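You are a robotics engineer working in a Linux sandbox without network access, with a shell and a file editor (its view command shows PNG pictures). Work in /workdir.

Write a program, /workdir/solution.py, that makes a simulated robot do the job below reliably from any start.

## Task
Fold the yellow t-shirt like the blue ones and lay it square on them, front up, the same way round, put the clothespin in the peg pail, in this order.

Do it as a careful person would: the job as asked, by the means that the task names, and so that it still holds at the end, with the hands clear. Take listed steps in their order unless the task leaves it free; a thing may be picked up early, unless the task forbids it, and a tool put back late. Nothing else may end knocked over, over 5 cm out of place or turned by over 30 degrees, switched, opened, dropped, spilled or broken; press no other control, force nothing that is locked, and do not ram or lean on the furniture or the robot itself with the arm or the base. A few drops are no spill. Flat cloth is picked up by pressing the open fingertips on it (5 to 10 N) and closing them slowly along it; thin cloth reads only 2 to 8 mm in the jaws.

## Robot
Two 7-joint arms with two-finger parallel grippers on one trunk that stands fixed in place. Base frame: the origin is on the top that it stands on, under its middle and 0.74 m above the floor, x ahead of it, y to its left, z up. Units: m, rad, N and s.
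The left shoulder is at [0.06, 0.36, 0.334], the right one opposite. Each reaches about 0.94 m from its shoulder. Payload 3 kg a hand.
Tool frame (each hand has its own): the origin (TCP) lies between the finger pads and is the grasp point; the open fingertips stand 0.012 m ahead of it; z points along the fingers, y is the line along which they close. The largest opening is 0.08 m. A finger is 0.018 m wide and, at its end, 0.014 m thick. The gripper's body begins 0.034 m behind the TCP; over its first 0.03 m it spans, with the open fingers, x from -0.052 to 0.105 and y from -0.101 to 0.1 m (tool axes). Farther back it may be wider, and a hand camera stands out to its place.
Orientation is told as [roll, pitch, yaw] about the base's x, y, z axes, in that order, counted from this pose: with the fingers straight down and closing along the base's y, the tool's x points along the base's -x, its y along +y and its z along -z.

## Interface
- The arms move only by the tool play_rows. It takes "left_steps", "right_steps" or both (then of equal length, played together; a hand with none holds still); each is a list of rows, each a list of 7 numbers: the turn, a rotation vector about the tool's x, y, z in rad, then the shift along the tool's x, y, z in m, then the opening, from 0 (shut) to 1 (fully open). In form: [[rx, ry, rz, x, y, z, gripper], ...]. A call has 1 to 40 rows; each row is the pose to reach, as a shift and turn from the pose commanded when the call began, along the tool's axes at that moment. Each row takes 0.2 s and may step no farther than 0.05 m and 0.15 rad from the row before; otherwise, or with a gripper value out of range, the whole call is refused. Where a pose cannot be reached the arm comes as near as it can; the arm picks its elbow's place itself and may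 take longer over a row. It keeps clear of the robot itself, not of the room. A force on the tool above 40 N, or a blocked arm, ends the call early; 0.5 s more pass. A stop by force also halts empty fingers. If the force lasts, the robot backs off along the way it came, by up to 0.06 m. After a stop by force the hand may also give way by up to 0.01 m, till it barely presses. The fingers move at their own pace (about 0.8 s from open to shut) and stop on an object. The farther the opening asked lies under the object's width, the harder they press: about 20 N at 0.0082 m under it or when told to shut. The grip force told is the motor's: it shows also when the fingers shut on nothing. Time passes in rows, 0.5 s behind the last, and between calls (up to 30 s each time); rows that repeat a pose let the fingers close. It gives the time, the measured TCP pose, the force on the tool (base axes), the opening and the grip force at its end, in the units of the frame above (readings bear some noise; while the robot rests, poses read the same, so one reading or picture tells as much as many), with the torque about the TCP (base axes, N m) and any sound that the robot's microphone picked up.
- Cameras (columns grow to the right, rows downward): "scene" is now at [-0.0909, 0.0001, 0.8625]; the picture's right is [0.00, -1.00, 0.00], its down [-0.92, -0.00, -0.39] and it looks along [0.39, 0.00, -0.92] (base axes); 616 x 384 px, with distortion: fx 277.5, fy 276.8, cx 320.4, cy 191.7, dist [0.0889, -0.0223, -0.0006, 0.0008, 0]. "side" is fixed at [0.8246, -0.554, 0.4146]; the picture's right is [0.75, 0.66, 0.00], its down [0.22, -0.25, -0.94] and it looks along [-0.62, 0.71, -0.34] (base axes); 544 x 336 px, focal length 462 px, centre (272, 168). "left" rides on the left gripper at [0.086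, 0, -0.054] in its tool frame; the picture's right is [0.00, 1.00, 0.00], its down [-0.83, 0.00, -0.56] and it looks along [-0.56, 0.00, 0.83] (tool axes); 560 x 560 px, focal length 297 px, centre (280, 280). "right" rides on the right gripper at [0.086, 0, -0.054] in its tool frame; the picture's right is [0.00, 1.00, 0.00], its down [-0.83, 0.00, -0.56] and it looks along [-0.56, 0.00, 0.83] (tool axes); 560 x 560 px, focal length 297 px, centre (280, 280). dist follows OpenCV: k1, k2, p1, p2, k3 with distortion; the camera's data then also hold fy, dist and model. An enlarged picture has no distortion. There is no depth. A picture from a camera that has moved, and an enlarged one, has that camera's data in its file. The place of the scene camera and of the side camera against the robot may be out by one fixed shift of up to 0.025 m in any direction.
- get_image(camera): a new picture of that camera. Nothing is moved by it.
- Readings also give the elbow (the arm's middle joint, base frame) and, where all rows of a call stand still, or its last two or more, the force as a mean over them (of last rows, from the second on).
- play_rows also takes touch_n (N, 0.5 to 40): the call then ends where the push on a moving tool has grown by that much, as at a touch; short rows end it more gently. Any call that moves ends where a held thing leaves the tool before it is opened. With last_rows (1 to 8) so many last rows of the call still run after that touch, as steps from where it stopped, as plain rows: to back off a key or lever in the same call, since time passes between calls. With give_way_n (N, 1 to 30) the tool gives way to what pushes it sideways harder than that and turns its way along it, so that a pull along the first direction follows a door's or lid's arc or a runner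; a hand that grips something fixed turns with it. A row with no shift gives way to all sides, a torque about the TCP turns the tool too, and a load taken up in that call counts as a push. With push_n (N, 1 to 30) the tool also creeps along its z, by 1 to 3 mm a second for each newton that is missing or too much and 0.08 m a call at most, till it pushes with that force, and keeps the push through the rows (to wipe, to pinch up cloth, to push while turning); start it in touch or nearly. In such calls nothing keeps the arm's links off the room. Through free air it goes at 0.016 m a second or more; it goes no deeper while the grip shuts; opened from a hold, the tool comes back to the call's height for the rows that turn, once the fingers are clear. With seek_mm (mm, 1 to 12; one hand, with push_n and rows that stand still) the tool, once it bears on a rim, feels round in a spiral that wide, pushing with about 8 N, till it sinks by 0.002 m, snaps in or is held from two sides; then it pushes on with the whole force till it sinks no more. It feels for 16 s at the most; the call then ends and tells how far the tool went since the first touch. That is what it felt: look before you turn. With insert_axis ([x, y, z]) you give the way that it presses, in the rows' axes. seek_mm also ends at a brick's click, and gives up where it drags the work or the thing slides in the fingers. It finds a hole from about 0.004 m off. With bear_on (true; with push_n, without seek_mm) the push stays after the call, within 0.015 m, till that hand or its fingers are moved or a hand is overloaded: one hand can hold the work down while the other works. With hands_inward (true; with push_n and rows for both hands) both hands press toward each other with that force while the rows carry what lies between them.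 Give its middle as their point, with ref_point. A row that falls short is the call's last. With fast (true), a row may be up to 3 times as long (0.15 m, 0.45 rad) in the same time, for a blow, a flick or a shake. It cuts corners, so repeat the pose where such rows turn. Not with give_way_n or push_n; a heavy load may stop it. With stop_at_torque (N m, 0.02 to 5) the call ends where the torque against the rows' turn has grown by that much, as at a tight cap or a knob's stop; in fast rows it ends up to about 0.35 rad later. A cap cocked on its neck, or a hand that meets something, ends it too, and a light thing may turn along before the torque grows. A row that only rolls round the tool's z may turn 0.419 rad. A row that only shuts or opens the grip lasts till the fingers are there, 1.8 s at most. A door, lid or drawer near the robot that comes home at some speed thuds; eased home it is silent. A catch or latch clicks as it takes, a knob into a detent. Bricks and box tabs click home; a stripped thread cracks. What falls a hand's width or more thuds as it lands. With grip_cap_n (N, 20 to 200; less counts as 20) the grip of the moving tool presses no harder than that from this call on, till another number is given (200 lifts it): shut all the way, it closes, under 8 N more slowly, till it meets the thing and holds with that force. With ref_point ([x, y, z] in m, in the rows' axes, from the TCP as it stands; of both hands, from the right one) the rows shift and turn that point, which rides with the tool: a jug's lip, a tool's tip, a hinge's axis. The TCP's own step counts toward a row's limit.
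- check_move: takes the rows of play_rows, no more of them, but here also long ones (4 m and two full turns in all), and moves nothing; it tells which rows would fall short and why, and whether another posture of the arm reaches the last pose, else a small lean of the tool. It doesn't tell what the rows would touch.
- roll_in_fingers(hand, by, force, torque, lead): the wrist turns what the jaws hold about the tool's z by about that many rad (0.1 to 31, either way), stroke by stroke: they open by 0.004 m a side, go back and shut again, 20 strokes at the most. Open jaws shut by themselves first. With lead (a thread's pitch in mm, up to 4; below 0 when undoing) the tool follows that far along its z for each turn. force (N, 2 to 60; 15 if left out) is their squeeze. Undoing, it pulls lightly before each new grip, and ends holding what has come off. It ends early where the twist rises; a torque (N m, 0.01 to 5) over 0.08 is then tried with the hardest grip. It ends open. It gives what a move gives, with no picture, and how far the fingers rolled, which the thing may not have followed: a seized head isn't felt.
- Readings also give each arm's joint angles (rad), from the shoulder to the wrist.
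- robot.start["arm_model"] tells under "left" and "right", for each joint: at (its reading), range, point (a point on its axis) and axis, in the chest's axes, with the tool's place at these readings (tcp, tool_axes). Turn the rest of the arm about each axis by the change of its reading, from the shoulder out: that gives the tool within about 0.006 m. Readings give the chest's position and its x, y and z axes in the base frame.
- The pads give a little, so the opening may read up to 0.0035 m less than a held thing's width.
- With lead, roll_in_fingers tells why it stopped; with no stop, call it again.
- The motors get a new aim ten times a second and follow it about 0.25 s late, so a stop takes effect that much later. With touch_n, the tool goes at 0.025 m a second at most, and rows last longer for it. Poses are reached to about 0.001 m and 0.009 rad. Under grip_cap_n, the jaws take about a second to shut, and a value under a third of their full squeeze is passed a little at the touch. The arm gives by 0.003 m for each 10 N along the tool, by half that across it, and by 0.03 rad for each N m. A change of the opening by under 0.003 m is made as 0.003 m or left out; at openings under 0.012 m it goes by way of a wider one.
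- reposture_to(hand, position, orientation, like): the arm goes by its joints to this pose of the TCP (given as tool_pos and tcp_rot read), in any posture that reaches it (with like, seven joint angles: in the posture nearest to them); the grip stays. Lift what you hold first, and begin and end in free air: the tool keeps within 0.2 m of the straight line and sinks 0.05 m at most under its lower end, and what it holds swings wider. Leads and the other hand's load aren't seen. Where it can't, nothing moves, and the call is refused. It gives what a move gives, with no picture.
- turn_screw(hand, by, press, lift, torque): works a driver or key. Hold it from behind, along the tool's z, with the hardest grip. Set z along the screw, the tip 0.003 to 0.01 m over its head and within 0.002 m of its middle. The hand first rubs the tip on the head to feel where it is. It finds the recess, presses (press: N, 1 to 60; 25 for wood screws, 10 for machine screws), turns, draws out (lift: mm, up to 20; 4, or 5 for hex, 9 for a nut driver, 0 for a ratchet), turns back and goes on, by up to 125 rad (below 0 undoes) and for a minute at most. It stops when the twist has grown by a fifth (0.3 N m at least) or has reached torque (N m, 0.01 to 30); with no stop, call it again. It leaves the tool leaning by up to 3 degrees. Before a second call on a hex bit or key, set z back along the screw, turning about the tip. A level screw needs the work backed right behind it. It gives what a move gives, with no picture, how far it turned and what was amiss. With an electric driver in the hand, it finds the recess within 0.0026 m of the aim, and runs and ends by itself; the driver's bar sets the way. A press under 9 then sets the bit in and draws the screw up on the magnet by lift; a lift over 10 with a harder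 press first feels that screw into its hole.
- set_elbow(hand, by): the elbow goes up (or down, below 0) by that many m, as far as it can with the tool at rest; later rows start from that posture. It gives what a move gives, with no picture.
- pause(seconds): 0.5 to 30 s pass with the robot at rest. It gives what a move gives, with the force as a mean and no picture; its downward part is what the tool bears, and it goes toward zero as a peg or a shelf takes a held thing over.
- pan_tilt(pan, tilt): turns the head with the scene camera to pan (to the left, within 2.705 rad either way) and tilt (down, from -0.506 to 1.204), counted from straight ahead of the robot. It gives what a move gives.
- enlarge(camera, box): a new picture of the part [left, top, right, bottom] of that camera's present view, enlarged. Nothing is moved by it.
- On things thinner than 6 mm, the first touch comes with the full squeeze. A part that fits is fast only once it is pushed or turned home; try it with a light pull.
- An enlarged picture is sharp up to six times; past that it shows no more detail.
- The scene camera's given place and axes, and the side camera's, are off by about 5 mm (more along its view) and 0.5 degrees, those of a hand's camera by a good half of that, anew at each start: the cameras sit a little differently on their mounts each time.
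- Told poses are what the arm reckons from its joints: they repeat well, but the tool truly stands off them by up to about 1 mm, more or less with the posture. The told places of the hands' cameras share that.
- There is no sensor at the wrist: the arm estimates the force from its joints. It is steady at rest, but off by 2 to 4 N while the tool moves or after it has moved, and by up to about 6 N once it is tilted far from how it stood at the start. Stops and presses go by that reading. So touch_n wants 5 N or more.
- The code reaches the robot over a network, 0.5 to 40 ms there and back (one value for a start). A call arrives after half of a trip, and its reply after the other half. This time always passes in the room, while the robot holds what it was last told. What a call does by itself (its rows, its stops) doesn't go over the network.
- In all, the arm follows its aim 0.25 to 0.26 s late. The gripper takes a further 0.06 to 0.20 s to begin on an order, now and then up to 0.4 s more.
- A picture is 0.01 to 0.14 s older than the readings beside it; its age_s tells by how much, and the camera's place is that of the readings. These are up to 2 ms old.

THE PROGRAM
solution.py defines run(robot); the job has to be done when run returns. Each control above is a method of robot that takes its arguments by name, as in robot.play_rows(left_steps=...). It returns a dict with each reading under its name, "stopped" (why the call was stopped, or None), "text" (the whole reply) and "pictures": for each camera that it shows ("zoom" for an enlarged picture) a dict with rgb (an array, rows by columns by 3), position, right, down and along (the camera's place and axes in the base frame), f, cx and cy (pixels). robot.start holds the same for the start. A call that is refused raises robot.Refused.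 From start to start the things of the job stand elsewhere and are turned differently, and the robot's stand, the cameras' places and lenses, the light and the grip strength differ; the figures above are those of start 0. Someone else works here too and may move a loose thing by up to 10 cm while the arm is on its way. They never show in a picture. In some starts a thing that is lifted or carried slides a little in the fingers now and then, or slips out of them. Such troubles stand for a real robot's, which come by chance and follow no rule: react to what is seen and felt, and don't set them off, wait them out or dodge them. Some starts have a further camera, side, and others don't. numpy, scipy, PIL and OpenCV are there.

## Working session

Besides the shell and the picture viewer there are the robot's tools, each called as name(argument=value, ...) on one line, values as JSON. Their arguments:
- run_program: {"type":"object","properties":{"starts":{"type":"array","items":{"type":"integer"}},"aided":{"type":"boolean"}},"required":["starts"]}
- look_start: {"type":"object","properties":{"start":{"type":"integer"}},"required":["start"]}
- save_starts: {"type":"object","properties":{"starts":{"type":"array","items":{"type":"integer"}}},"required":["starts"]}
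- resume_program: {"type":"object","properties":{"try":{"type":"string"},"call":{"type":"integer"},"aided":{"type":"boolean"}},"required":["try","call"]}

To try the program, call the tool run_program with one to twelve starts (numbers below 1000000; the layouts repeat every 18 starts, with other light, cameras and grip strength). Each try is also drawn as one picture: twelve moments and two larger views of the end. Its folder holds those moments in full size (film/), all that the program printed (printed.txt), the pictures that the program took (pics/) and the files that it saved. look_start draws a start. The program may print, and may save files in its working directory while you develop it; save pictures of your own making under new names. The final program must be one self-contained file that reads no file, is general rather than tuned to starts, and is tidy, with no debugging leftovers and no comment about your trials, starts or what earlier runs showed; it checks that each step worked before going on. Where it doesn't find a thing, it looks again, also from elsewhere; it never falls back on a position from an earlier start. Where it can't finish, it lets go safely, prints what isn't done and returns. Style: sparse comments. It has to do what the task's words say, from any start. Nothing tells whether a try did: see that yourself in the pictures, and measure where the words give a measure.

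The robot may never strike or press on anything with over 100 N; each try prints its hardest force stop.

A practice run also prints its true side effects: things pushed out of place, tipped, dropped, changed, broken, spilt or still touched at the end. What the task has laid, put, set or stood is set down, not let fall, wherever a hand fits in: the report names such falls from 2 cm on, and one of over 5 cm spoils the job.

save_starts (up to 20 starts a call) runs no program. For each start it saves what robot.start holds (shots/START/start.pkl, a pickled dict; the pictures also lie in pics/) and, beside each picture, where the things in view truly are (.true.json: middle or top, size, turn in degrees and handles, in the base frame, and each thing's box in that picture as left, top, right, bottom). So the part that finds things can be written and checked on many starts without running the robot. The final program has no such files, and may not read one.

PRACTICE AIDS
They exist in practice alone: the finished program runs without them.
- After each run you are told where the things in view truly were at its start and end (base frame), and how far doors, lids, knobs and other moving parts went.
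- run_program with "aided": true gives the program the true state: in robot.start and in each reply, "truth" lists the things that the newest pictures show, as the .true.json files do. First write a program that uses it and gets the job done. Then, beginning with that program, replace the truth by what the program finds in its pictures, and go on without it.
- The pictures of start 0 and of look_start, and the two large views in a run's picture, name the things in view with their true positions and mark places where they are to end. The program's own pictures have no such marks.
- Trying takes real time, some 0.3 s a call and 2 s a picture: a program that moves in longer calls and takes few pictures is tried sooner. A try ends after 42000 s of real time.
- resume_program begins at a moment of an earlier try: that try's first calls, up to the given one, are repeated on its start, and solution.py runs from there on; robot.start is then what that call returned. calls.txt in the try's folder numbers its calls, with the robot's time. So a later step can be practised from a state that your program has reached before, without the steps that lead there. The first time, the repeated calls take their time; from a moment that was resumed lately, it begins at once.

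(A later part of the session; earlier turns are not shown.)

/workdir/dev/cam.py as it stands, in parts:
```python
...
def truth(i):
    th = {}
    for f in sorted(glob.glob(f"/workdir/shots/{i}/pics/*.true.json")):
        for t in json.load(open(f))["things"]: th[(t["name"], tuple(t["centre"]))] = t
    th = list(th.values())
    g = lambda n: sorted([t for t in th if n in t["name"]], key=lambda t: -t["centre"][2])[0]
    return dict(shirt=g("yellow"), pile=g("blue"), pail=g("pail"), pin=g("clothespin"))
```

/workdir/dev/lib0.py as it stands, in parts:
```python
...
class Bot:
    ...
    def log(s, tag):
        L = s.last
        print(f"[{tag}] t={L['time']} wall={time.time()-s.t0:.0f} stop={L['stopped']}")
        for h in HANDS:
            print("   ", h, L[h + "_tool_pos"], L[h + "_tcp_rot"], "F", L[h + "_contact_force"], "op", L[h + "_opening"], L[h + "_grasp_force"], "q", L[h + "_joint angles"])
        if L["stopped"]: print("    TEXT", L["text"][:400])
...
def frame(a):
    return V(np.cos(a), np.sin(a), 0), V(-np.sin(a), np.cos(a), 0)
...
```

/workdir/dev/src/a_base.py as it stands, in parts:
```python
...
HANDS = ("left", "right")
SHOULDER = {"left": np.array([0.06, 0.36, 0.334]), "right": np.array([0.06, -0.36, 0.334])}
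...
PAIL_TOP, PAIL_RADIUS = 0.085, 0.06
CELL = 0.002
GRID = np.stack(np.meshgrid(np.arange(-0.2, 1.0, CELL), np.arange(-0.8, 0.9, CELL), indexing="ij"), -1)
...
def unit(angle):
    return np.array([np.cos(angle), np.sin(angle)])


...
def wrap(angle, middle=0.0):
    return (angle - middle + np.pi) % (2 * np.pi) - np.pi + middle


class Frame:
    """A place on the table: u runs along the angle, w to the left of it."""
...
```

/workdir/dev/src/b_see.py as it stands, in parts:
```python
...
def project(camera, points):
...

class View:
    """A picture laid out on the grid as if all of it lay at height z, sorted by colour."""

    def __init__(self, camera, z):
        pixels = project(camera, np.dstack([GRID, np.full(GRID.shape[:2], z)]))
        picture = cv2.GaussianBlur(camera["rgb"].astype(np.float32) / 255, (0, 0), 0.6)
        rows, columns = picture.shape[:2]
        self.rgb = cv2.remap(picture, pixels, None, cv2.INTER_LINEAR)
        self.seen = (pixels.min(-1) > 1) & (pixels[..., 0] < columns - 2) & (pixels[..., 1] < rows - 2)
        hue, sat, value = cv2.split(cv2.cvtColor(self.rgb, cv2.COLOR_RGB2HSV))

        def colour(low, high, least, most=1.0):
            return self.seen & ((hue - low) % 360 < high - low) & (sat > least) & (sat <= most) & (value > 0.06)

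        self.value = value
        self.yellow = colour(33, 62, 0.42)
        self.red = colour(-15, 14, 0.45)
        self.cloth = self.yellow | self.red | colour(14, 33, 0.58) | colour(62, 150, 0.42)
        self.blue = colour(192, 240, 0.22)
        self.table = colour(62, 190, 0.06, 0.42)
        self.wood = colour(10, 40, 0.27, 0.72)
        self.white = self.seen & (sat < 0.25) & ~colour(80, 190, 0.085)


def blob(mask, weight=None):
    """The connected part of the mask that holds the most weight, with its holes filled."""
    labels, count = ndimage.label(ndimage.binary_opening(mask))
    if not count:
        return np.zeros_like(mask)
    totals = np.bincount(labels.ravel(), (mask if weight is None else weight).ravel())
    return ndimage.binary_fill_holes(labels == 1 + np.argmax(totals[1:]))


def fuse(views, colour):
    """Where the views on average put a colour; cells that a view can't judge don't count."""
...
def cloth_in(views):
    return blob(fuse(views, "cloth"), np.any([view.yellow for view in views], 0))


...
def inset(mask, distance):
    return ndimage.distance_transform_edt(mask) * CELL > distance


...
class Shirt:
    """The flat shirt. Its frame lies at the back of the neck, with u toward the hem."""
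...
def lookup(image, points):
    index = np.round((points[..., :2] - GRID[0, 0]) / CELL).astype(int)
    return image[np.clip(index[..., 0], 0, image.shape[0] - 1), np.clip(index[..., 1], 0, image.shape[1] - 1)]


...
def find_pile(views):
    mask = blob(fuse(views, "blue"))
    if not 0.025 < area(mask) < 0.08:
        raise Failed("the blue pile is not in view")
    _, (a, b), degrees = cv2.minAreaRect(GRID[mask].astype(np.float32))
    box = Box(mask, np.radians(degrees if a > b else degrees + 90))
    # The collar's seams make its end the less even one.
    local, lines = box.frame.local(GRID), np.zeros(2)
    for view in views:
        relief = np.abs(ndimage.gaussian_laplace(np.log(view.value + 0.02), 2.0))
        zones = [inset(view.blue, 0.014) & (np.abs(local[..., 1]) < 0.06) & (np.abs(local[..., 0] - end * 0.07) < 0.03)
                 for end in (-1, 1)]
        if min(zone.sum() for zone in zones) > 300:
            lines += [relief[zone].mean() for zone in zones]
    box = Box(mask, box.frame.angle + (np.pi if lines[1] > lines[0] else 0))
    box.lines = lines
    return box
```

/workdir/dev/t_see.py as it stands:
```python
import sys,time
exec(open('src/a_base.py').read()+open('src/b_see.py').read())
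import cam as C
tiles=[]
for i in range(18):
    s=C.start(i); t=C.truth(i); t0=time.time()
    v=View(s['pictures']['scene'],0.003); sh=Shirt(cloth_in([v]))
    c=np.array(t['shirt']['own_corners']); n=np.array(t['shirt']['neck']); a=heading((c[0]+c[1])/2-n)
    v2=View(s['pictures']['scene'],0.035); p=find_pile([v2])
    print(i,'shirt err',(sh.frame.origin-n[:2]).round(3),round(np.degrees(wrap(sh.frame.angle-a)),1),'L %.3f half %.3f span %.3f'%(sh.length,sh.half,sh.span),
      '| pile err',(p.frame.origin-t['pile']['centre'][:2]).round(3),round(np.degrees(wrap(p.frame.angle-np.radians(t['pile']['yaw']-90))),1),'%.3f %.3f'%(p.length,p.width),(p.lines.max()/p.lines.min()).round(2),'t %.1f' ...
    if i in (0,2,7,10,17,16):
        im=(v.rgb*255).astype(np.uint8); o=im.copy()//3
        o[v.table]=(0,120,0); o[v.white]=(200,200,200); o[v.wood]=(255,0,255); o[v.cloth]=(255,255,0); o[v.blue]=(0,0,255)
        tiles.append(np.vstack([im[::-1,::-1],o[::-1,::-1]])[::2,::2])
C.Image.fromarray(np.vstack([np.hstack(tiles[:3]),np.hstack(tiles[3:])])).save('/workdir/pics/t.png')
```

View /workdir/pics/t.png

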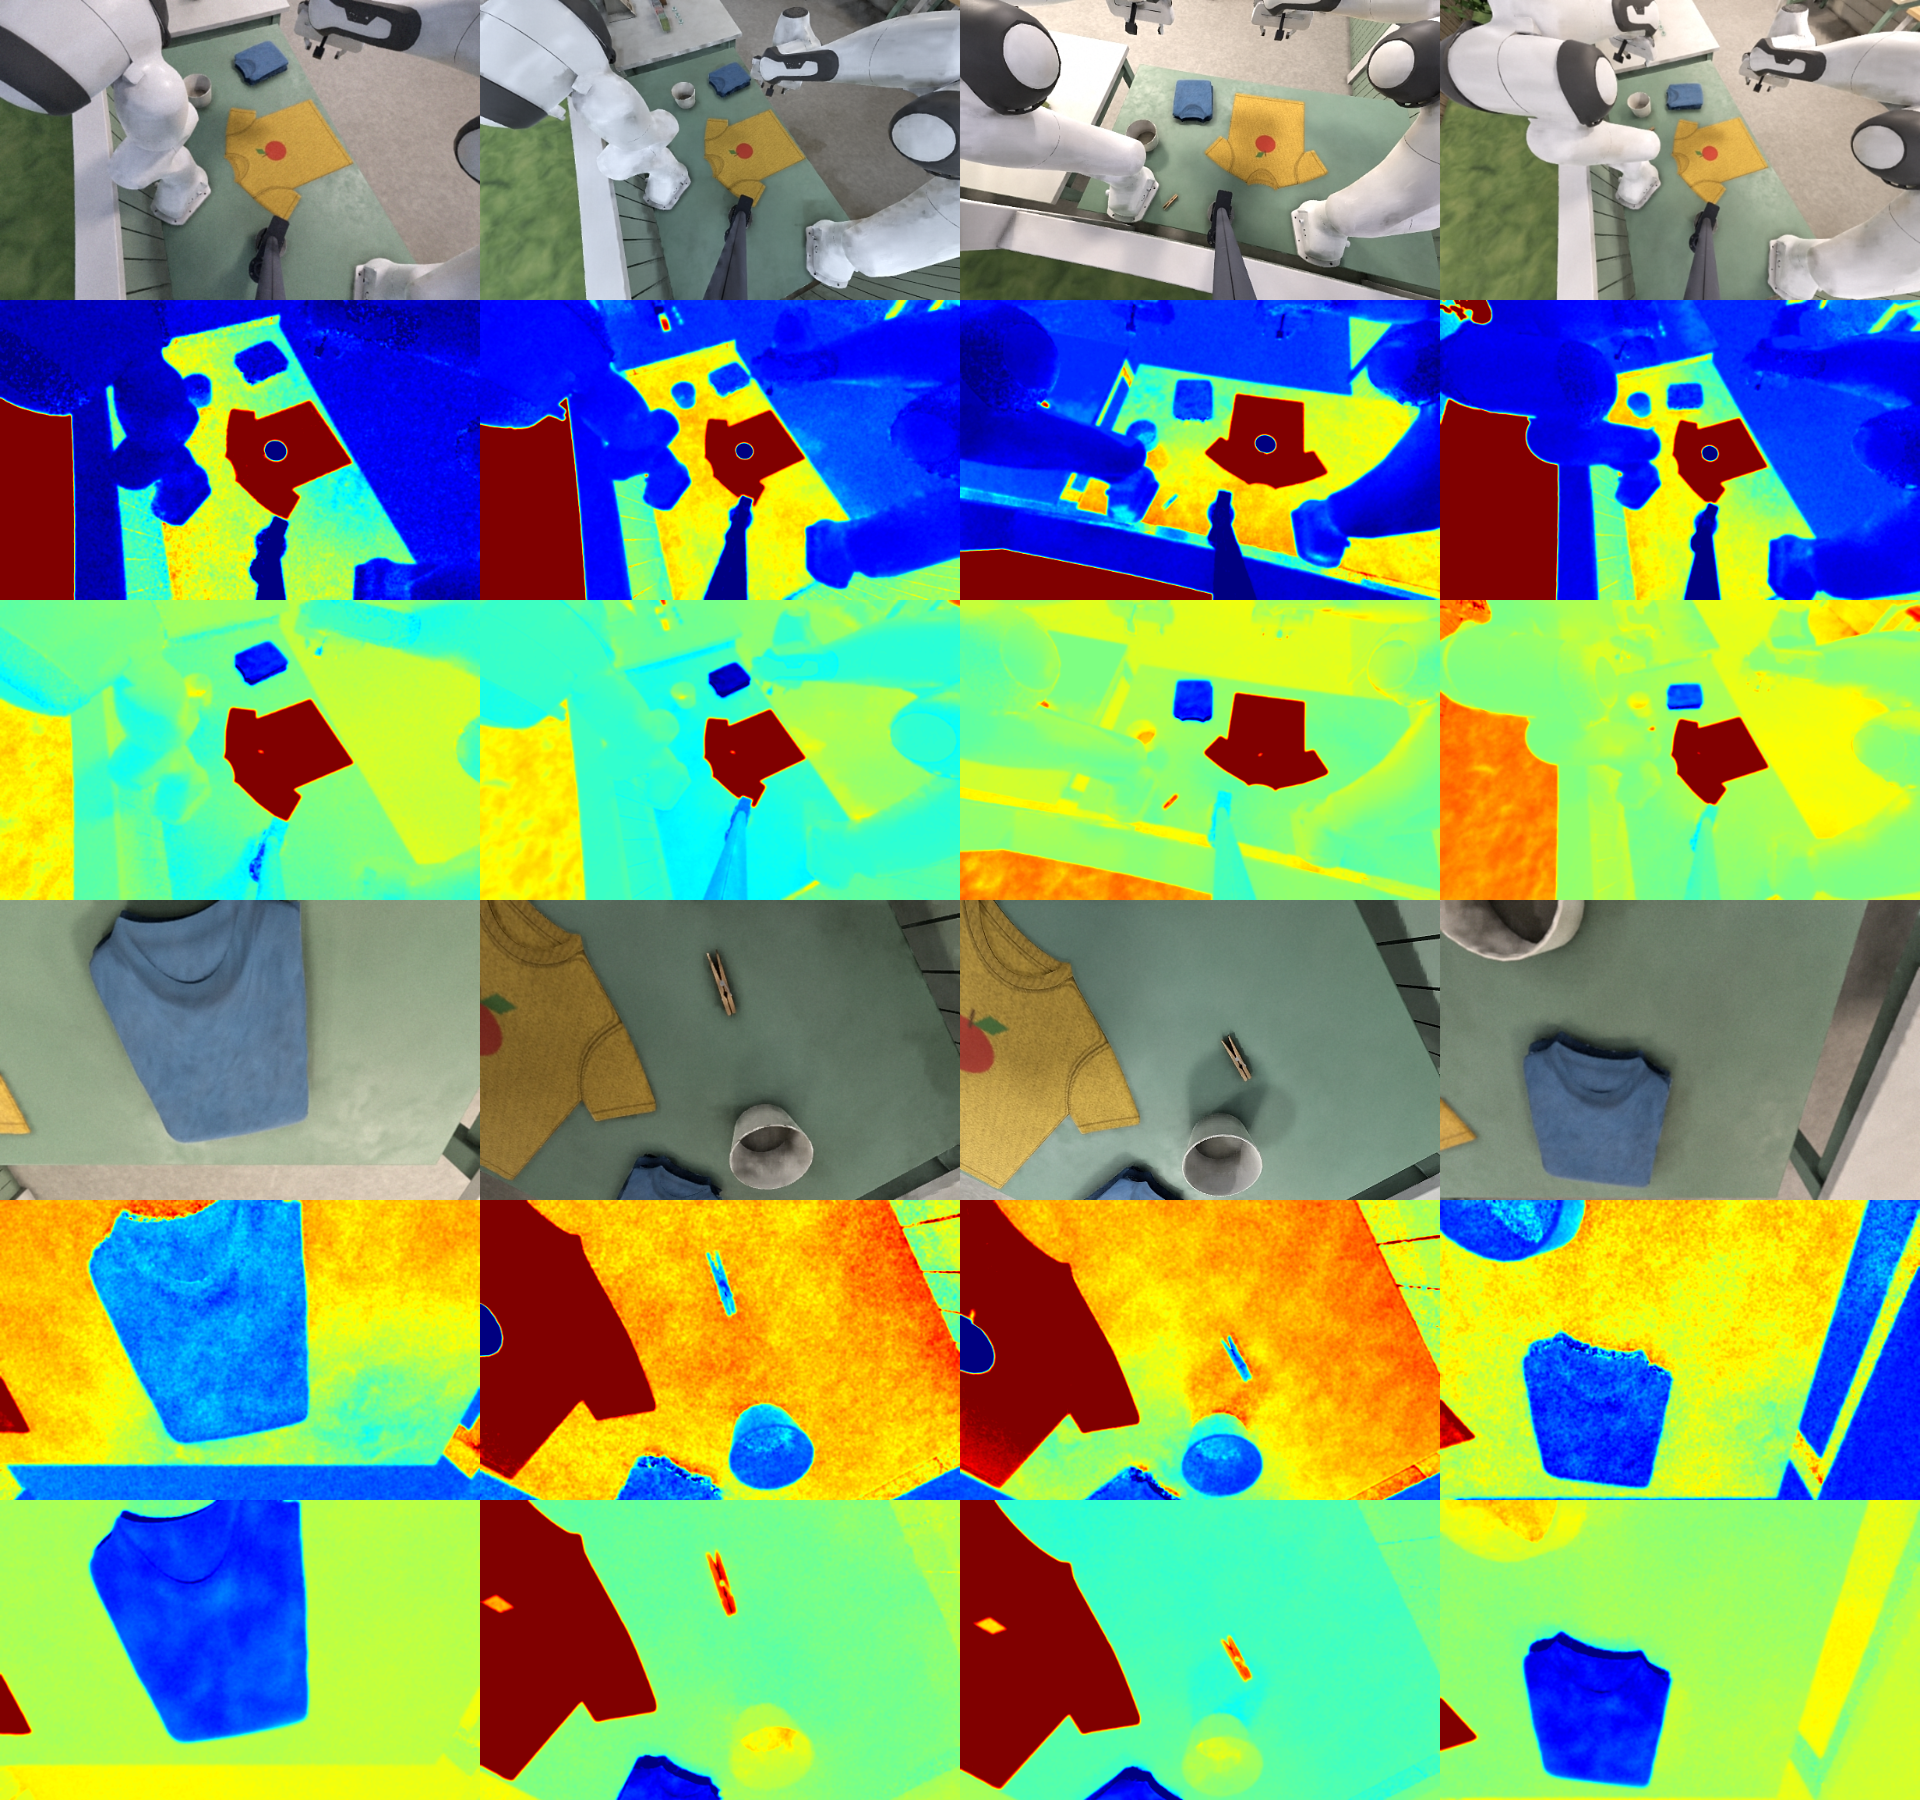

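```bash
cd /workdir/dev; python3 - <<'E'
s=open('src/b_see.py').read()
a=s.index('class View:'); b=s.index('def blob(')
s=s[:a]+'''class View:
    """A picture laid out on the grid as if all of it lay at height z, sorted by colour."""

    def __init__(self, camera, z):
        self.camera = camera
        pixels = project(camera, np.dstack([GRID, np.full(GRID.shape[:2], z)]))
        picture = cv2.GaussianBlur(camera["rgb"].astype(np.float32), (0, 0), 0.9)
        rows, columns = picture.shape[:2]
        self.seen = (pixels.min(-1) > 1) & (pixels[..., 0] < columns - 2) & (pixels[..., 1] < rows - 2)
        red, self.light, blue = cv2.split(np.log(cv2.remap(picture, pixels, None, cv2.INTER_LINEAR) + 3))
        green, warm = self.light - (red + blue) / 2, red - blue
        # The table's own colour takes the colour cast out.
        plain = self.seen & (np.abs(green - 0.16) < 0.09) & (np.abs(warm) < 0.3)
        if plain.sum() > 500:
            green, warm = green - np.median(green[plain]) + 0.14, warm - np.median(warm[plain])
        self.yellow = self.seen & (warm > 0.75) & (green > 0.18) & (red > self.light)
        self.red = self.seen & (warm > 0.6) & (green < -0.12)
        self.cloth = self.seen & (warm > 0.5)
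        self.blue = self.seen & (warm < -0.25) & (green > -0.06)
        self.table = self.seen & (np.abs(warm) < 0.25) & (green > 0.06)
        self.wood = self.seen & (warm > 0.27) & (green > -0.1) & (green < 0.16)
        self.pale = self.seen & (np.abs(warm - 0.1) < 0.35) & (green < 0.085)


'''+s[b:]
s=s.replace("ndimage.gaussian_laplace(np.log(view.value + 0.02), 2.0)","ndimage.gaussian_laplace(view.light, 2.0)")
s=s.replace("mask = blob(fuse(views, \"blue\"))","mask = fuse(views, \"blue\")\n    mask = blob(mask, inset(mask, 0.04))")
open('src/b_see.py','w').write(s)
s=open('t_see.py').read()
s=s.replace("im=(v.rgb*255).astype(np.uint8)","im=np.dstack([np.clip(np.exp(v.light),0,255).astype(np.uint8)]*3)").replace("v.white","v.pale").replace("o[v.table]=(0,120,0); o[v.pale]=(200,200,200)","o[v.pale]=(200,200,200); o[v.table]=(0,120,0)")
open('t_see.py','w').write(s)
E
python3 t_see.py
```

```text
0 shirt err [ 0.    -0.008] 0.5 L 0.436 half 0.165 span 0.258 | pile err [-0.011 -0.008] 0.6 0.230 0.185 6.15 t 0.4
1 shirt err [-0.009  0.015] 0.2 L 0.430 half 0.164 span 0.258 | pile err [-0.016  0.013] -0.5 0.227 0.180 8.44 t 0.4
2 shirt err [ 0.    -0.024] -0.7 L 0.433 half 0.164 span 0.256 | pile err [-0.016 -0.033] -0.9 0.224 0.194 4.76 t 0.4
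3 shirt err [ 0.013 -0.   ] 0.0 L 0.444 half 0.168 span 0.260 | pile err [ 0.007 -0.001] 1.1 0.231 0.187 4.32 t 0.3
4 shirt err [0.006 0.001] -0.3 L 0.436 half 0.166 span 0.260 | pile err [-0.002 -0.006] -0.3 0.230 0.184 6.13 t 0.3
5 shirt err [ 0.001 -0.013] 0.1 L 0.435 half 0.165 span 0.257 | pile err [-0.012 -0.017] 0.6 0.226 0.187 6.38 t 0.3
6 shirt err [-0.013 -0.001] 0.2 L 0.433 half 0.166 span 0.259 | pile err [-0.023 -0.002] -0.2 0.228 0.184 6.33 t 0.5
7 shirt err [-0.008  0.   ] 0.2 L 0.437 half 0.166 span 0.261 | pile err [-0.017 -0.002] -0.4 0.227 0.198 4.66 t 0.5
8 shirt err [-0.     0.006] -0.4 L 0.441 half 0.167 span 0.261 | pile err [-0.007  0.003] 0.2 0.226 0.196 3.8 t 0.3
9 shirt err [ 0.003 -0.017] -0.4 L 0.442 half 0.168 span 0.262 | pile err [ 0.001 -0.015] -0.0 0.237 0.184 7.38 t 0.3
10 shirt err [-0.002  0.006] 0.0 L 0.437 half 0.165 span 0.257 | pile err [-0.012  0.002] -0.2 0.215 0.200 2.2 t 0.3
11 shirt err [ 0.017 -0.009] 0.0 L 0.444 half 0.169 span 0.260 | pile err [ 0.019 -0.008] 0.6 0.236 0.199 4.54 t 0.4
12 shirt err [-0.001  0.02 ] 0.1 L 0.443 half 0.168 span 0.261 | pile err [-0.005  0.023] 0.1 0.230 0.193 5.82 t 0.4
13 shirt err [0.    0.004] 0.0 L 0.441 half 0.169 span 0.264 | pile err [-0.001  0.003] -0.5 0.222 0.210 2.44 t 0.3
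14 shirt err [ 0.007 -0.012] -0.1 L 0.445 half 0.168 span 0.261 | pile err [ 0.005 -0.011] -0.4 0.235 0.186 5.27 t 0.4
15 shirt err [0.001 0.008] 0.0 L 0.439 half 0.166 span 0.260 | pile err [-0.007  0.003] 0.1 0.220 0.201 3.18 t 0.3
16 shirt err [0.001 0.018] 0.0 L 0.443 half 0.169 span 0.262 | pile err [-0.005  0.016] 0.1 0.228 0.203 3.8 t 0.4
17 shirt err [ 0.003 -0.012] -0.4 L 0.441 half 0.167 span 0.261 | pile err [ 0.001 -0.015] -0.2 0.233 0.181 7.93 t 0.4
```

View /workdir/pics/t.png

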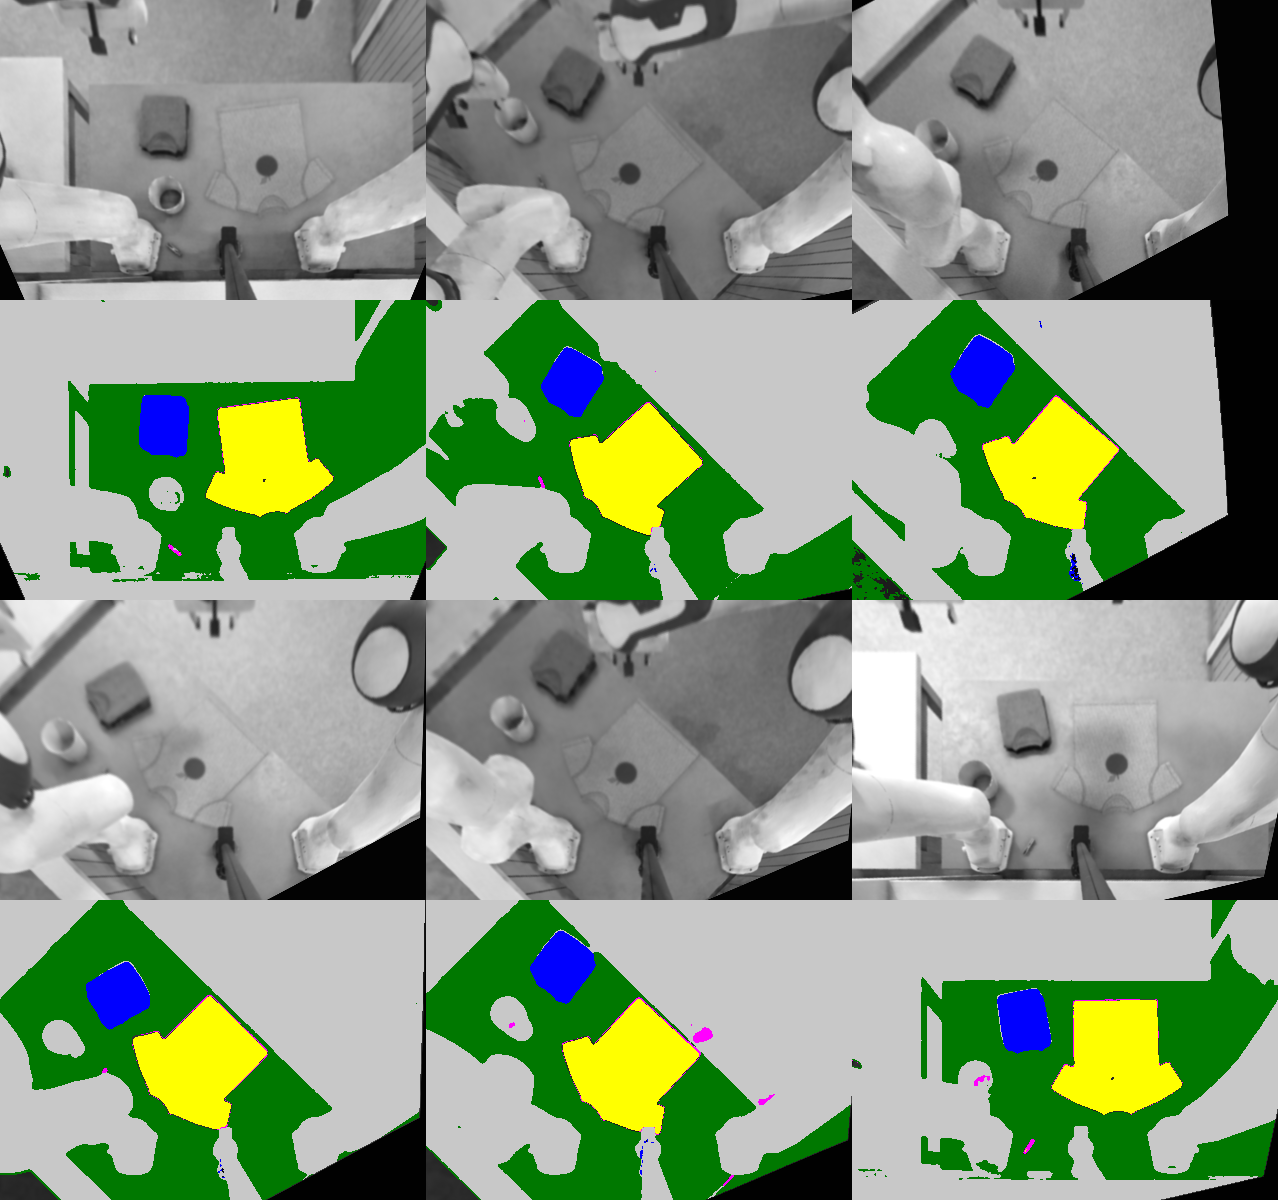

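```bash
cd /workdir/dev; cat >> src/b_see.py <<'E'

def disc_mean(mask, inner, outer):
    span = np.arange(-int(outer / CELL), int(outer / CELL) + 1) * CELL
    radius = np.hypot(*np.meshgrid(span, span))
    kernel = ((radius >= inner) & (radius <= outer)).astype(np.float32)
    return cv2.filter2D(mask.astype(np.float32), -1, kernel / kernel.sum())


def from_robot():
    """Each cell's distance from the feet of the arms and of the camera mast."""
    feet = [np.linalg.norm(GRID - SHOULDER[hand][:2], axis=-1) - 0.085 for hand in HANDS]
    return np.min(feet + [np.linalg.norm(GRID, axis=-1) - 0.075], 0)


def find_pail(cameras):
    """A pale round thing with table around it, at a place where no picture shows anything else."""
    around, elsewise = np.zeros((2, *GRID.shape[:2]), np.float32)
    for view in (View(camera, 0.6 * PAIL_TOP) for camera in cameras):
        known = view.table | view.cloth | view.blue
        inside = disc_mean(view.pale, 0, 0.05)
        around = np.maximum(around, (inside > 0.8) * disc_mean(known, 0.07, 0.095) * inside)
        elsewise = np.maximum(elsewise, disc_mean(known & ~view.pale, 0, 0.025))
    score = around * (elsewise < 0.5) * (from_robot() > 0.04)
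    best = np.unravel_index(np.argmax(score), score.shape)
    return GRID[best] if score[best] > 0.62 else None

E
cat > src/c_plan.py <<'E'

# Choosing where to fold

def arm_gap(hand, own, other):
    """How far, seen from above, the other hand stays from this arm."""
    foot = SHOULDER[hand][:2]
    along = own - foot
    share = np.clip(np.sum((other - foot) * along, -1) / np.sum(along * along, -1), 0, 1)
    return np.linalg.norm(foot + share[..., None] * along - other, axis=-1)


def pair_margins(left, right, tall=None):
    """The room left, in metres, with the hands at these places; tall is given where they are down at the table."""
    apart = np.linalg.norm(left - right, axis=-1, keepdims=True)
    axis = (left - right) / apart
    across = axis[..., ::-1] * [-1, 1]
    lean = 0.06 * (apart < 0.2) * axis
    margins = []
    for hand, own, other, out in (("left", left, right, 1), ("right", right, left, -1)):
        radius = np.linalg.norm(own - SHOULDER[hand][:2], axis=-1)
        margins += [radius - 0.28, 0.82 - radius, arm_gap(hand, own + out * lean, other - out * lean) - 0.19]
        if tall is not None:
            margins += [lookup(tall, own + part) - 0.03 for part in (0.075 * across, -0.075 * across, 0.08 * out * axis)]
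    return margins


def choose_place(shirt, half, free, tall):
    """Where the turned-over shirt is to lie so that both hands can make every fold: (frame, side, shoulder hand)."""
    room = ndimage.distance_transform_edt(free) * CELL - ndimage.distance_transform_edt(~free) * CELL
    spots = GRID[::5, ::5][free[::5, ::5]]
    end, best = shirt.length, (-np.inf,)
    outline = [(u, w) for u in np.linspace(0, end, 5) for w in (-half, 0, shirt.half)]
    outline += [(0.09, shirt.span), (0.18, shirt.span - 0.05), (0.04, shirt.span - 0.06)]
    for shoulder_hand, order in (("right", -1), ("left", 1)):
        start = wrap(shirt.frame.angle, -order * np.pi / 2)
        for side in (1, -1):
            first = np.array([shirt.frame.at(u, side * half)[:2] for u in (0.025, end - 0.02)])[::order]
            # The first pinch may lean away from the arm's foot, and so gets more room.
            opening = min(margin + 0.09 * (index % 6 == 0) for index, margin in enumerate(pair_margins(*first, tall)))
            for angle in -order * np.radians(np.arange(60, 171, 5)):
                axes = Frame((0, 0), angle).axes * [[1], [side]]

                def at(u, w):
                    return spots + np.array([u, w]) @ axes

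                def ends(near, far):
                    return [at(*near), at(*far)][::order]

                margins = [np.full(len(spots), opening)] + [lookup(room, at(u, w)) - 0.005 for u, w in outline]
                above = ends((0.025, 0.28), (end - 0.02, 0.28))
                margins += pair_margins(*above)
                margins += pair_margins(*ends((0.025, -half - 0.02), (end - 0.02, -half - 0.02)), tall)
                margins += pair_margins(*ends((0.1, shirt.span - 0.03), (end - 0.02, shirt.half - 0.02)), tall)
                for share in (0.33, 0.67):
                    middle = (1 - share) * first.mean(0) + share * np.mean(above, 0)
                    arm = (end / 2 - 0.022) * unit(start + share * (angle - start))
                    margins += pair_margins(*[middle - arm, middle + arm][::order])
                for u in (0.02, end):
                    margins += pair_margins(at(u, -side * (half - 0.022)), at(u, side * (half - 0.022)), tall)
                margins = np.minimum(margins, 0.06)
                score = margins.min(0) + 0.5 * margins.mean(0)
                index = np.argmax(score)
                if score[index] > best[0]:
                    best = (score[index], Frame(spots[index], angle), side, shoulder_hand, margins[:, index])
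    return best

E
cat > t_plan.py <<'E'
import sys,time
exec(open('src/a_base.py').read()+open('src/b_see.py').read()+open('src/c_plan.py').read())
import cam as C
tiles=[]
for i in range(18):
    s=C.start(i); t=C.truth(i); t0=time.time()
    cam=dict(s['pictures']['scene'])
    sh=Shirt(cloth_in([View(cam,0.003)]))
    cam['position']=np.array(cam['position'])-np.append(sh.frame.origin-t['shirt']['neck'][:2],0)
    cams=[cam,s['pictures']['left'],s['pictures']['right']]
    v=View(cam,0.003); m=cloth_in([v]); sh=Shirt(m)
    pail=find_pail(cams); print(i,'pail',None if pail is None else (pail-t['pail']['centre'][:2]).round(3),end=' ')
    pail=np.array(t['pail']['centre'][:2])
    free=ndimage.binary_closing(v.table|m,iterations=2)
    tall=np.minimum(from_robot(),np.linalg.norm(GRID-pail,axis=-1)-PAIL_RADIUS)
    free=blob(free,m)&free&(tall>0)
    sc,f,side,hand,mg=choose_place(sh,0.091,free,tall)
    print('score %.3f min %.3f'%(sc,mg.min()),np.argsort(mg)[:4],f.origin.round(3),round(np.degrees(f.angle)),side,hand,'t %.1f'%(time.time()-t0))
    o=np.dstack([np.clip(np.exp(v.light),0,255).astype(np.uint8)]*3); o[free,1]=200; o[m]=(230,200,0); o[v.blue]=(0,0,255); o[tall<0]=(255,0,0)
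    P=[(0,-.091),(.435,-.091),(.435,.166),(.16,.166),(.175,.207),(.088,.252),(.03,.155),(0,.06)]
    P=np.array([(f.at(u,w*side)[:2]-GRID[0,0])/CELL for u,w in P])[:,::-1]
    cv2.polylines(o,[P.astype(np.int32)],True,(0,0,0),3)
    tiles.append(o[::-1,::-1][50::2,100:-100:2])
C.Image.fromarray(np.vstack([np.hstack(tiles[k:k+6]) for k in (0,6,12)])).save('/workdir/pics/t.png')
E
python3 t_plan.py
```

```text
0 pail [0.007 0.004] score 0.005 min -0.021 [ 0 79 16  1] [0.56 0.1 ] -135 1 left t 2.9
1 pail [0.008 0.015] score 0.007 min -0.019 [ 0 20 79 43] [0.6  0.08] -155 1 left t 2.8
2 pail [0.028 0.011] score 0.043 min 0.016 [ 3 34 16 15] [0.48 0.31] -120 1 left t 2.7
3 pail [0.014 0.008] score 0.018 min -0.009 [16 79 31  1] [0.54 0.14] -130 1 left t 2.7
4 pail [0.014 0.   ] score 0.043 min 0.015 [16 52 28 31] [ 0.47 -0.34] 120 -1 right t 2.4
5 pail [0.005 0.01 ] score 0.008 min -0.020 [ 0 62 52 16] [ 0.48 -0.38] 120 -1 right t 2.6
6 pail [0.005 0.014] score 0.019 min -0.007 [ 1 36 76 22] [0.59 0.13] -155 1 left t 2.7
7 pail [ 0.048 -0.033] score 0.042 min 0.014 [36 16 30 78] [0.49 0.31] -125 1 left t 2.4
8 pail [0.009 0.012] score 0.011 min -0.017 [ 0 52 16 31] [ 0.47 -0.32] 115 -1 right t 2.8
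9 pail [0.009 0.018] score 0.022 min -0.004 [79 36  1  3] [0.59 0.13] -150 1 left t 2.8
10 pail [0.004 0.004] score 0.045 min 0.018 [ 6 34  2 25] [0.47 0.34] -120 1 left t 2.6
11 pail [0.035 0.024] score 0.024 min -0.004 [ 0 68 16  6] [0.55 0.33] -130 1 left t 2.6
12 pail [0.014 0.009] score 0.038 min 0.010 [ 0 16 28 84] [ 0.5 -0.3] 125 -1 right t 2.8
13 pail [0.033 0.028] score 0.035 min 0.008 [30 34  3 78] [0.49 0.3 ] -125 1 left t 2.7
14 pail [0.015 0.016] score 0.012 min -0.016 [ 0 52 82 30] [ 0.57 -0.25] 145 -1 right t 3.0
15 pail [0.024 0.   ] score 0.034 min 0.006 [ 3 16 34 15] [0.48 0.29] -120 1 left t 2.7
16 pail [0.027 0.025] score 0.038 min 0.011 [30 65 34  0] [0.48 0.32] -120 1 left t 2.6
17 pail [0.037 0.015] score 0.009 min -0.018 [ 0 52  3 18] [ 0.58 -0.24] 145 -1 right t 2.7
```

View /workdir/pics/t.png

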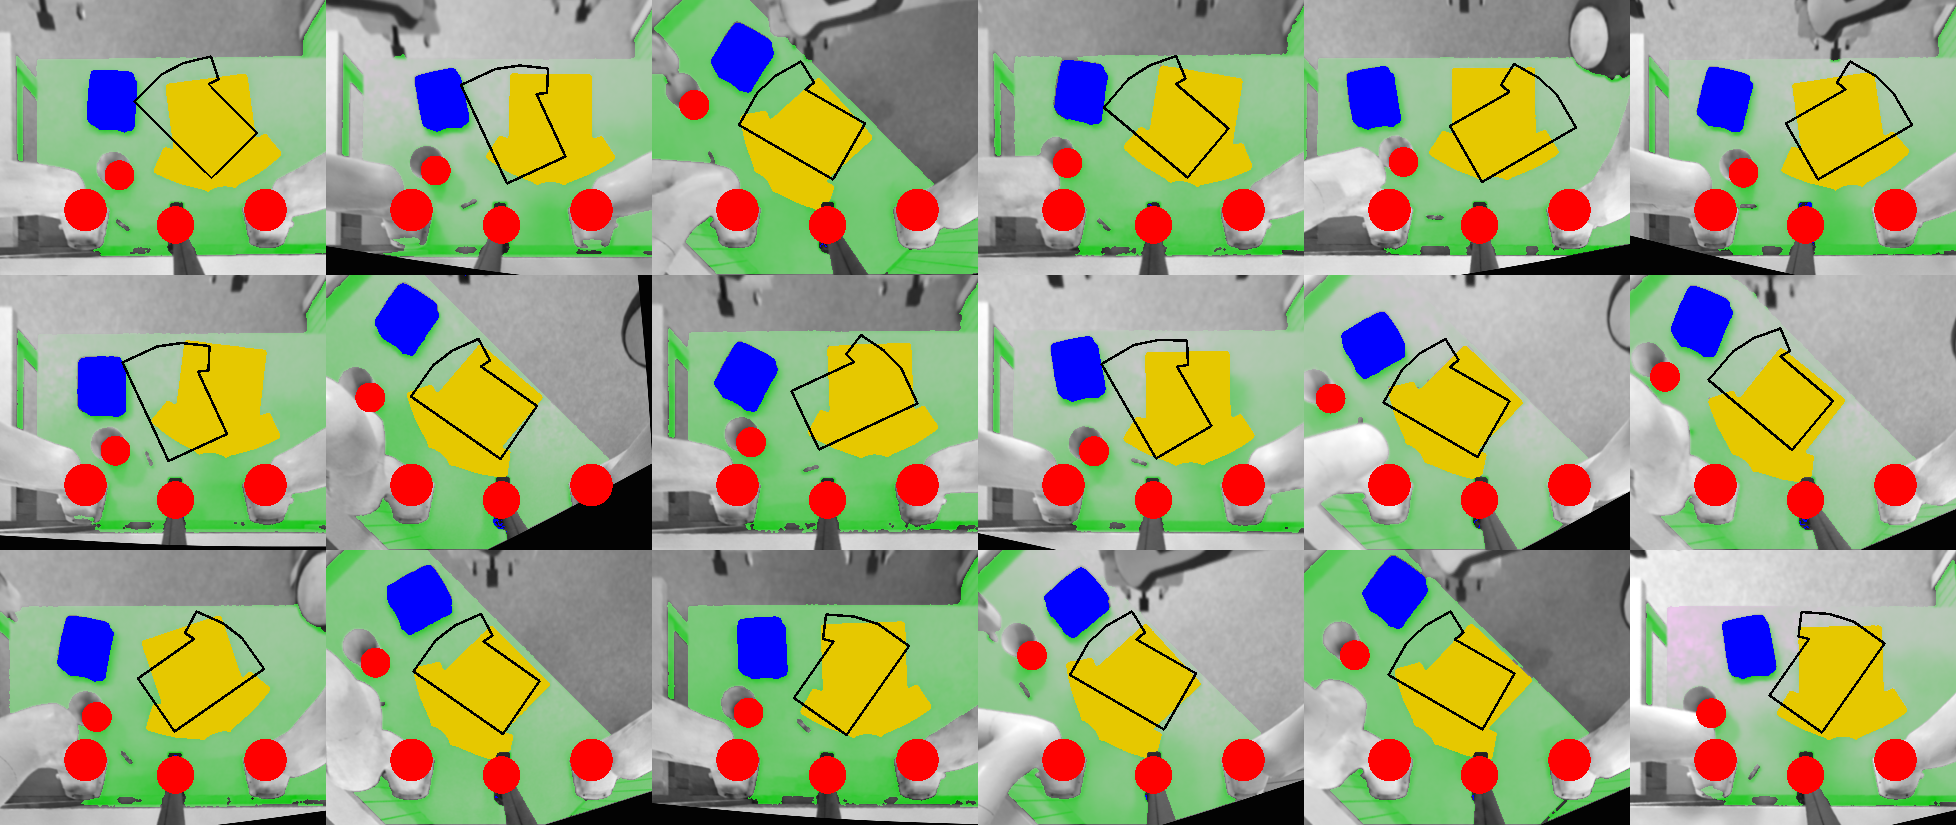

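```bash
cd /workdir/dev; python3 - <<'E'
s=open('src/c_plan.py').read()
s=s.replace("def choose_place(shirt, half, free, tall):","def choose_place(shirt, half, free, tall, low):")
s=s.replace("above = ends((0.025, 0.28), (end - 0.02, 0.28))","above = ends((0.025, shirt.span + 0.01), (end - 0.02, shirt.half + 0.035))")
s=s.replace("margins += pair_margins(at(u, -side * (half - 0.022)), at(u, side * (half - 0.022)), tall)","margins += pair_margins(at(u, -side * (half - 0.022)), at(u, side * (half - 0.022)), tall)\n                    margins += [lookup(low, at(u, w * (half + 0.065))) - 0.02 for w in (1, -1)]")
s=s.replace("                if score[index] > best[0]:","                if score[index] > OPT.get((shoulder_hand, side), (-9,))[0]: OPT[shoulder_hand, side] = (score[index].round(3), spots[index].round(2), round(np.degrees(angle)), [(int(k), round(float(margins[k, index]), 3)) for k in np.argsort(margins[:, index])[:5]])\n                if score[index] > best[0]:")
open('src/c_plan.py','w').write(s)
s=open('t_plan.py').read()
s=s.replace("sc,f,side,hand,mg=choose_place(sh,0.091,free,tall)","pile=find_pile([View(cam,0.03)]); low=ndimage.distance_transform_edt(~pile.mask)*CELL; OPT={}\n    sc,f,side,hand,mg=choose_place(sh,0.091,free,tall,low)")
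s=s.replace("    o=np.dstack","    [print('     ',k,x) for k,x in OPT.items() if x[0]>-0.03]\n    o=np.dstack")
open('t_plan.py','w').write(s)
E
python3 t_plan.py
```

```text
0 pail [0.007 0.004] score 0.005 min -0.021 [ 0 74 81  1] [0.56 0.1 ] -135 1 left t 3.6
      ('right', 1) (np.float64(-0.019), array([ 0.67, -0.02]), 170, [(52, -0.044), (30, -0.042), (1, -0.021), (80, -0.018), (2, -0.003)])
      ('right', -1) (np.float64(-0.003), array([ 0.51, -0.36]), 130, [(0, -0.03), (52, -0.03), (62, -0.002), (30, 0.013), (16, 0.019)])
      ('left', 1) (np.float64(0.005), array([0.56, 0.1 ]), -135, [(0, -0.021), (74, -0.02), (81, -0.018), (1, -0.013), (16, -0.013)])
1 pail [0.008 0.015] score 0.006 min -0.019 [ 3  0 34 74] [0.65 0.08] -170 1 left t 3.4
      ('right', 1) (np.float64(-0.019), array([0.66, 0.01]), 170, [(52, -0.043), (80, -0.038), (30, -0.027), (29, -0.022), (1, -0.017)])
      ('right', -1) (np.float64(-0.007), array([ 0.45, -0.4 ]), 105, [(0, -0.034), (52, -0.034), (62, -0.032), (16, -0.021), (31, -0.0)])
      ('left', 1) (np.float64(0.006), array([0.65, 0.08]), -170, [(3, -0.019), (0, -0.019), (34, -0.019), (74, -0.014), (27, -0.01)])
2 pail [0.028 0.011] score 0.038 min 0.011 [73 16 36 80] [0.49 0.31] -125 1 left t 3.3
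      ('left', 1) (np.float64(0.038), array([0.49, 0.31]), -125, [(73, 0.011), (16, 0.013), (36, 0.015), (80, 0.022), (34, 0.023)])
      ('left', -1) (np.float64(-0.018), array([0.66, 0.13]), -165, [(49, -0.043), (21, -0.04), (1, -0.039), (3, -0.033), (18, -0.025)])
3 pail [0.014 0.008] score 0.015 min -0.012 [31 28  2  1] [0.47 0.2 ] -120 1 left t 3.2
      ('right', 1) (np.float64(-0.008), array([0.67, 0.04]), 170, [(52, -0.033), (29, -0.03), (25, -0.028), (75, -0.026), (1, -0.012)])
      ('right', -1) (np.float64(0.008), array([ 0.57, -0.15]), 135, [(52, -0.017), (3, -0.017), (16, -0.015), (42, -0.015), (78, -0.012)])
      ('left', 1) (np.float64(0.015), array([0.47, 0.2 ]), -120, [(31, -0.012), (28, -0.003), (2, -0.003), (1, 0.005), (81, 0.005)])
4 pail [0.014 0.   ] score 0.039 min 0.011 [30 28 16 86] [ 0.51 -0.26] 130 -1 right t 2.8
      ('right', 1) (np.float64(0.017), array([ 0.65, -0.03]), 170, [(29, -0.009), (24, -0.006), (52, -0.002), (1, -0.001), (25, 0.009)])
      ('right', -1) (np.float64(0.039), array([ 0.51, -0.26]), 130, [(30, 0.011), (28, 0.012), (16, 0.013), (86, 0.013), (52, 0.014)])
      ('left', 1) (np.float64(0.033), array([0.54, 0.18]), -135, [(16, 0.005), (81, 0.006), (3, 0.007), (74, 0.01), (34, 0.01)])
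      ('left', -1) (np.float64(-0.02), array([0.63, 0.12]), -135, [(0, -0.048), (1, -0.031), (40, 0.007), (83, 0.028), (55, 0.03)])
5 pail [0.005 0.01 ] score 0.008 min -0.020 [ 0 52 16 62] [ 0.51 -0.35] 125 -1 right t 3.3
      ('right', 1) (np.float64(-0.013), array([0.66, 0.  ]), 170, [(52, -0.039), (30, -0.035), (80, -0.035), (1, -0.019), (29, -0.015)])
      ('right', -1) (np.float64(0.008), array([ 0.47, -0.34]), 115, [(0, -0.02), (52, -0.02), (16, -0.003), (31, 0.019), (62, 0.019)])
      ('left', 1) (np.float64(0.007), array([0.48, 0.2 ]), -115, [(0, -0.02), (16, -0.017), (83, -0.015), (31, -0.007), (28, 0.001)])
6 pail [0.005 0.014] score 0.013 min -0.013 [ 3 22 34 74] [0.63 0.09] -165 1 left t 3.3
      ('right', 1) (np.float64(-0.01), array([ 0.66, -0.02]), 170, [(52, -0.035), (30, -0.026), (80, -0.018), (1, -0.015), (29, -0.003)])
      ('right', -1) (np.float64(0.006), array([ 0.56, -0.22]), 135, [(87, -0.02), (52, -0.02), (16, -0.019), (3, -0.019), (0, -0.017)])
      ('left', 1) (np.float64(0.013), array([0.63, 0.09]), -165, [(3, -0.013), (22, -0.012), (34, -0.011), (74, -0.004), (20, 0.004)])
7 pail [ 0.048 -0.033] score 0.042 min 0.014 [36 16 30 80] [0.49 0.31] -125 1 left t 3.0
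      ('left', 1) (np.float64(0.042), array([0.49, 0.31]), -125, [(36, 0.014), (16, 0.015), (30, 0.019), (80, 0.019), (34, 0.019)])
      ('left', -1) (np.float64(-0.013), array([0.7 , 0.18]), -160, [(49, -0.039), (1, -0.038), (21, -0.035), (3, -0.029), (73, -0.02)])
8 pail [0.009 0.012] score 0.011 min -0.017 [ 0 52 16 62] [ 0.52 -0.34] 125 -1 right t 3.5
      ('right', 1) (np.float64(-0.004), array([0.67, 0.03]), 170, [(29, -0.03), (80, -0.029), (52, -0.029), (25, -0.02), (75, -0.016)])
      ('right', -1) (np.float64(0.011), array([ 0.52, -0.34]), 125, [(0, -0.017), (52, -0.016), (16, -0.013), (62, 0.002), (18, 0.009)])
      ('left', 1) (np.float64(0.008), array([0.53, 0.14]), -130, [(0, -0.019), (81, -0.013), (31, -0.006), (16, -0.001), (74, 0.001)])
9 pail [0.009 0.018] score 0.015 min -0.011 [31  1 83 16] [0.49 0.19] -120 1 left t 3.5
      ('right', 1) (np.float64(-0.016), array([0.68, 0.05]), 160, [(52, -0.039), (1, -0.039), (75, -0.034), (78, -0.032), (7, -0.017)])
      ('right', -1) (np.float64(0.007), array([ 0.57, -0.23]), 135, [(52, -0.019), (16, -0.019), (0, -0.018), (3, -0.017), (18, -0.014)])
      ('left', 1) (np.float64(0.015), array([0.49, 0.19]), -120, [(31, -0.011), (1, -0.011), (83, 0.001), (16, 0.002), (2, 0.003)])
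10 pail [0.004 0.004] score 0.045 min 0.018 [ 6 34  2 25] [0.47 0.34] -120 1 left t 3.1
      ('left', 1) (np.float64(0.045), array([0.47, 0.34]), -120, [(6, 0.018), (34, 0.018), (2, 0.02), (25, 0.022), (80, 0.022)])
      ('left', -1) (np.float64(-0.012), array([0.68, 0.16]), -160, [(1, -0.038), (49, -0.037), (18, -0.024), (3, -0.023), (21, -0.023)])
11 pail [0.035 0.024] score 0.024 min -0.004 [ 0 68 16  6] [0.55 0.33] -130 1 left t 3.0
      ('left', 1) (np.float64(0.024), array([0.55, 0.3 ]), -140, [(0, -0.004), (16, -0.001), (78, 0.005), (36, 0.008), (6, 0.019)])
      ('left', -1) (np.float64(-0.021), array([0.75, 0.2 ]), -160, [(21, -0.045), (3, -0.045), (1, -0.044), (18, -0.043), (49, -0.04)])
12 pail [0.014 0.009] score 0.038 min 0.010 [ 0 16 52 28] [ 0.5 -0.3] 125 -1 right t 3.3
      ('right', 1) (np.float64(0.008), array([0.67, 0.01]), 170, [(52, -0.018), (29, -0.017), (1, -0.015), (25, -0.009), (80, -0.004)])
      ('right', -1) (np.float64(0.038), array([ 0.52, -0.28]), 130, [(0, 0.01), (16, 0.011), (30, 0.012), (52, 0.019), (86, 0.022)])
      ('left', 1) (np.float64(-0.01), array([0.49, 0.17]), -115, [(0, -0.037), (83, -0.036), (31, -0.035), (16, -0.017), (18, 0.019)])
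13 pail [0.033 0.028] score 0.030 min 0.003 [73 16 34 80] [0.49 0.29] -125 1 left t 3.0
      ('left', 1) (np.float64(0.03), array([0.49, 0.29]), -125, [(73, 0.003), (16, 0.004), (34, 0.004), (80, 0.01), (3, 0.015)])
      ('left', -1) (np.float64(-0.02), array([0.63, 0.08]), -170, [(49, -0.046), (1, -0.043), (21, -0.041), (39, -0.006), (73, -0.002)])
14 pail [0.015 0.016] score 0.011 min -0.016 [ 0 52  3 18] [ 0.62 -0.18] 155 -1 right t 3.5
      ('right', 1) (np.float64(-0.008), array([0.68, 0.02]), 170, [(52, -0.033), (29, -0.03), (1, -0.023), (80, -0.016), (25, -0.009)])
      ('right', -1) (np.float64(0.011), array([ 0.57, -0.28]), 135, [(52, -0.016), (0, -0.016), (16, -0.015), (3, -0.013), (18, -0.009)])
      ('left', 1) (np.float64(0.009), array([0.66, 0.09]), -170, [(74, -0.016), (3, -0.015), (13, -0.012), (27, -0.011), (20, -0.005)])
15 pail [0.024 0.   ] score 0.027 min -0.000 [73 34 80 36] [0.48 0.3 ] -125 1 left t 3.3
      ('left', 1) (np.float64(0.027), array([0.48, 0.3 ]), -125, [(73, -0.0), (34, 0.004), (80, 0.004), (36, 0.007), (30, 0.007)])
      ('left', -1) (np.float64(-0.015), array([0.65, 0.12]), -165, [(49, -0.041), (1, -0.036), (21, -0.032), (3, -0.029), (73, -0.02)])
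16 pail [0.027 0.025] score 0.038 min 0.011 [30 65 34 73] [0.48 0.32] -120 1 left t 3.4
      ('left', 1) (np.float64(0.038), array([0.48, 0.32]), -120, [(30, 0.011), (65, 0.012), (34, 0.012), (73, 0.02), (0, 0.021)])
      ('left', -1) (np.float64(-0.018), array([0.67, 0.13]), -165, [(49, -0.043), (1, -0.042), (21, -0.04), (73, -0.02), (3, -0.012)])
17 pail [0.037 0.015] score 0.008 min -0.018 [52  0 12  3] [ 0.59 -0.18] 145 -1 right t 3.4
      ('right', 1) (np.float64(-0.014), array([0.67, 0.02]), 170, [(52, -0.04), (7, -0.032), (1, -0.017), (25, -0.013), (75, -0.009)])
      ('right', -1) (np.float64(0.008), array([ 0.59, -0.18]), 145, [(52, -0.018), (0, -0.018), (12, -0.018), (3, -0.017), (18, -0.003)])
      ('left', 1) (np.float64(0.005), array([0.65, 0.07]), -170, [(74, -0.02), (22, -0.017), (4, -0.013), (3, -0.013), (20, -0.011)])
```

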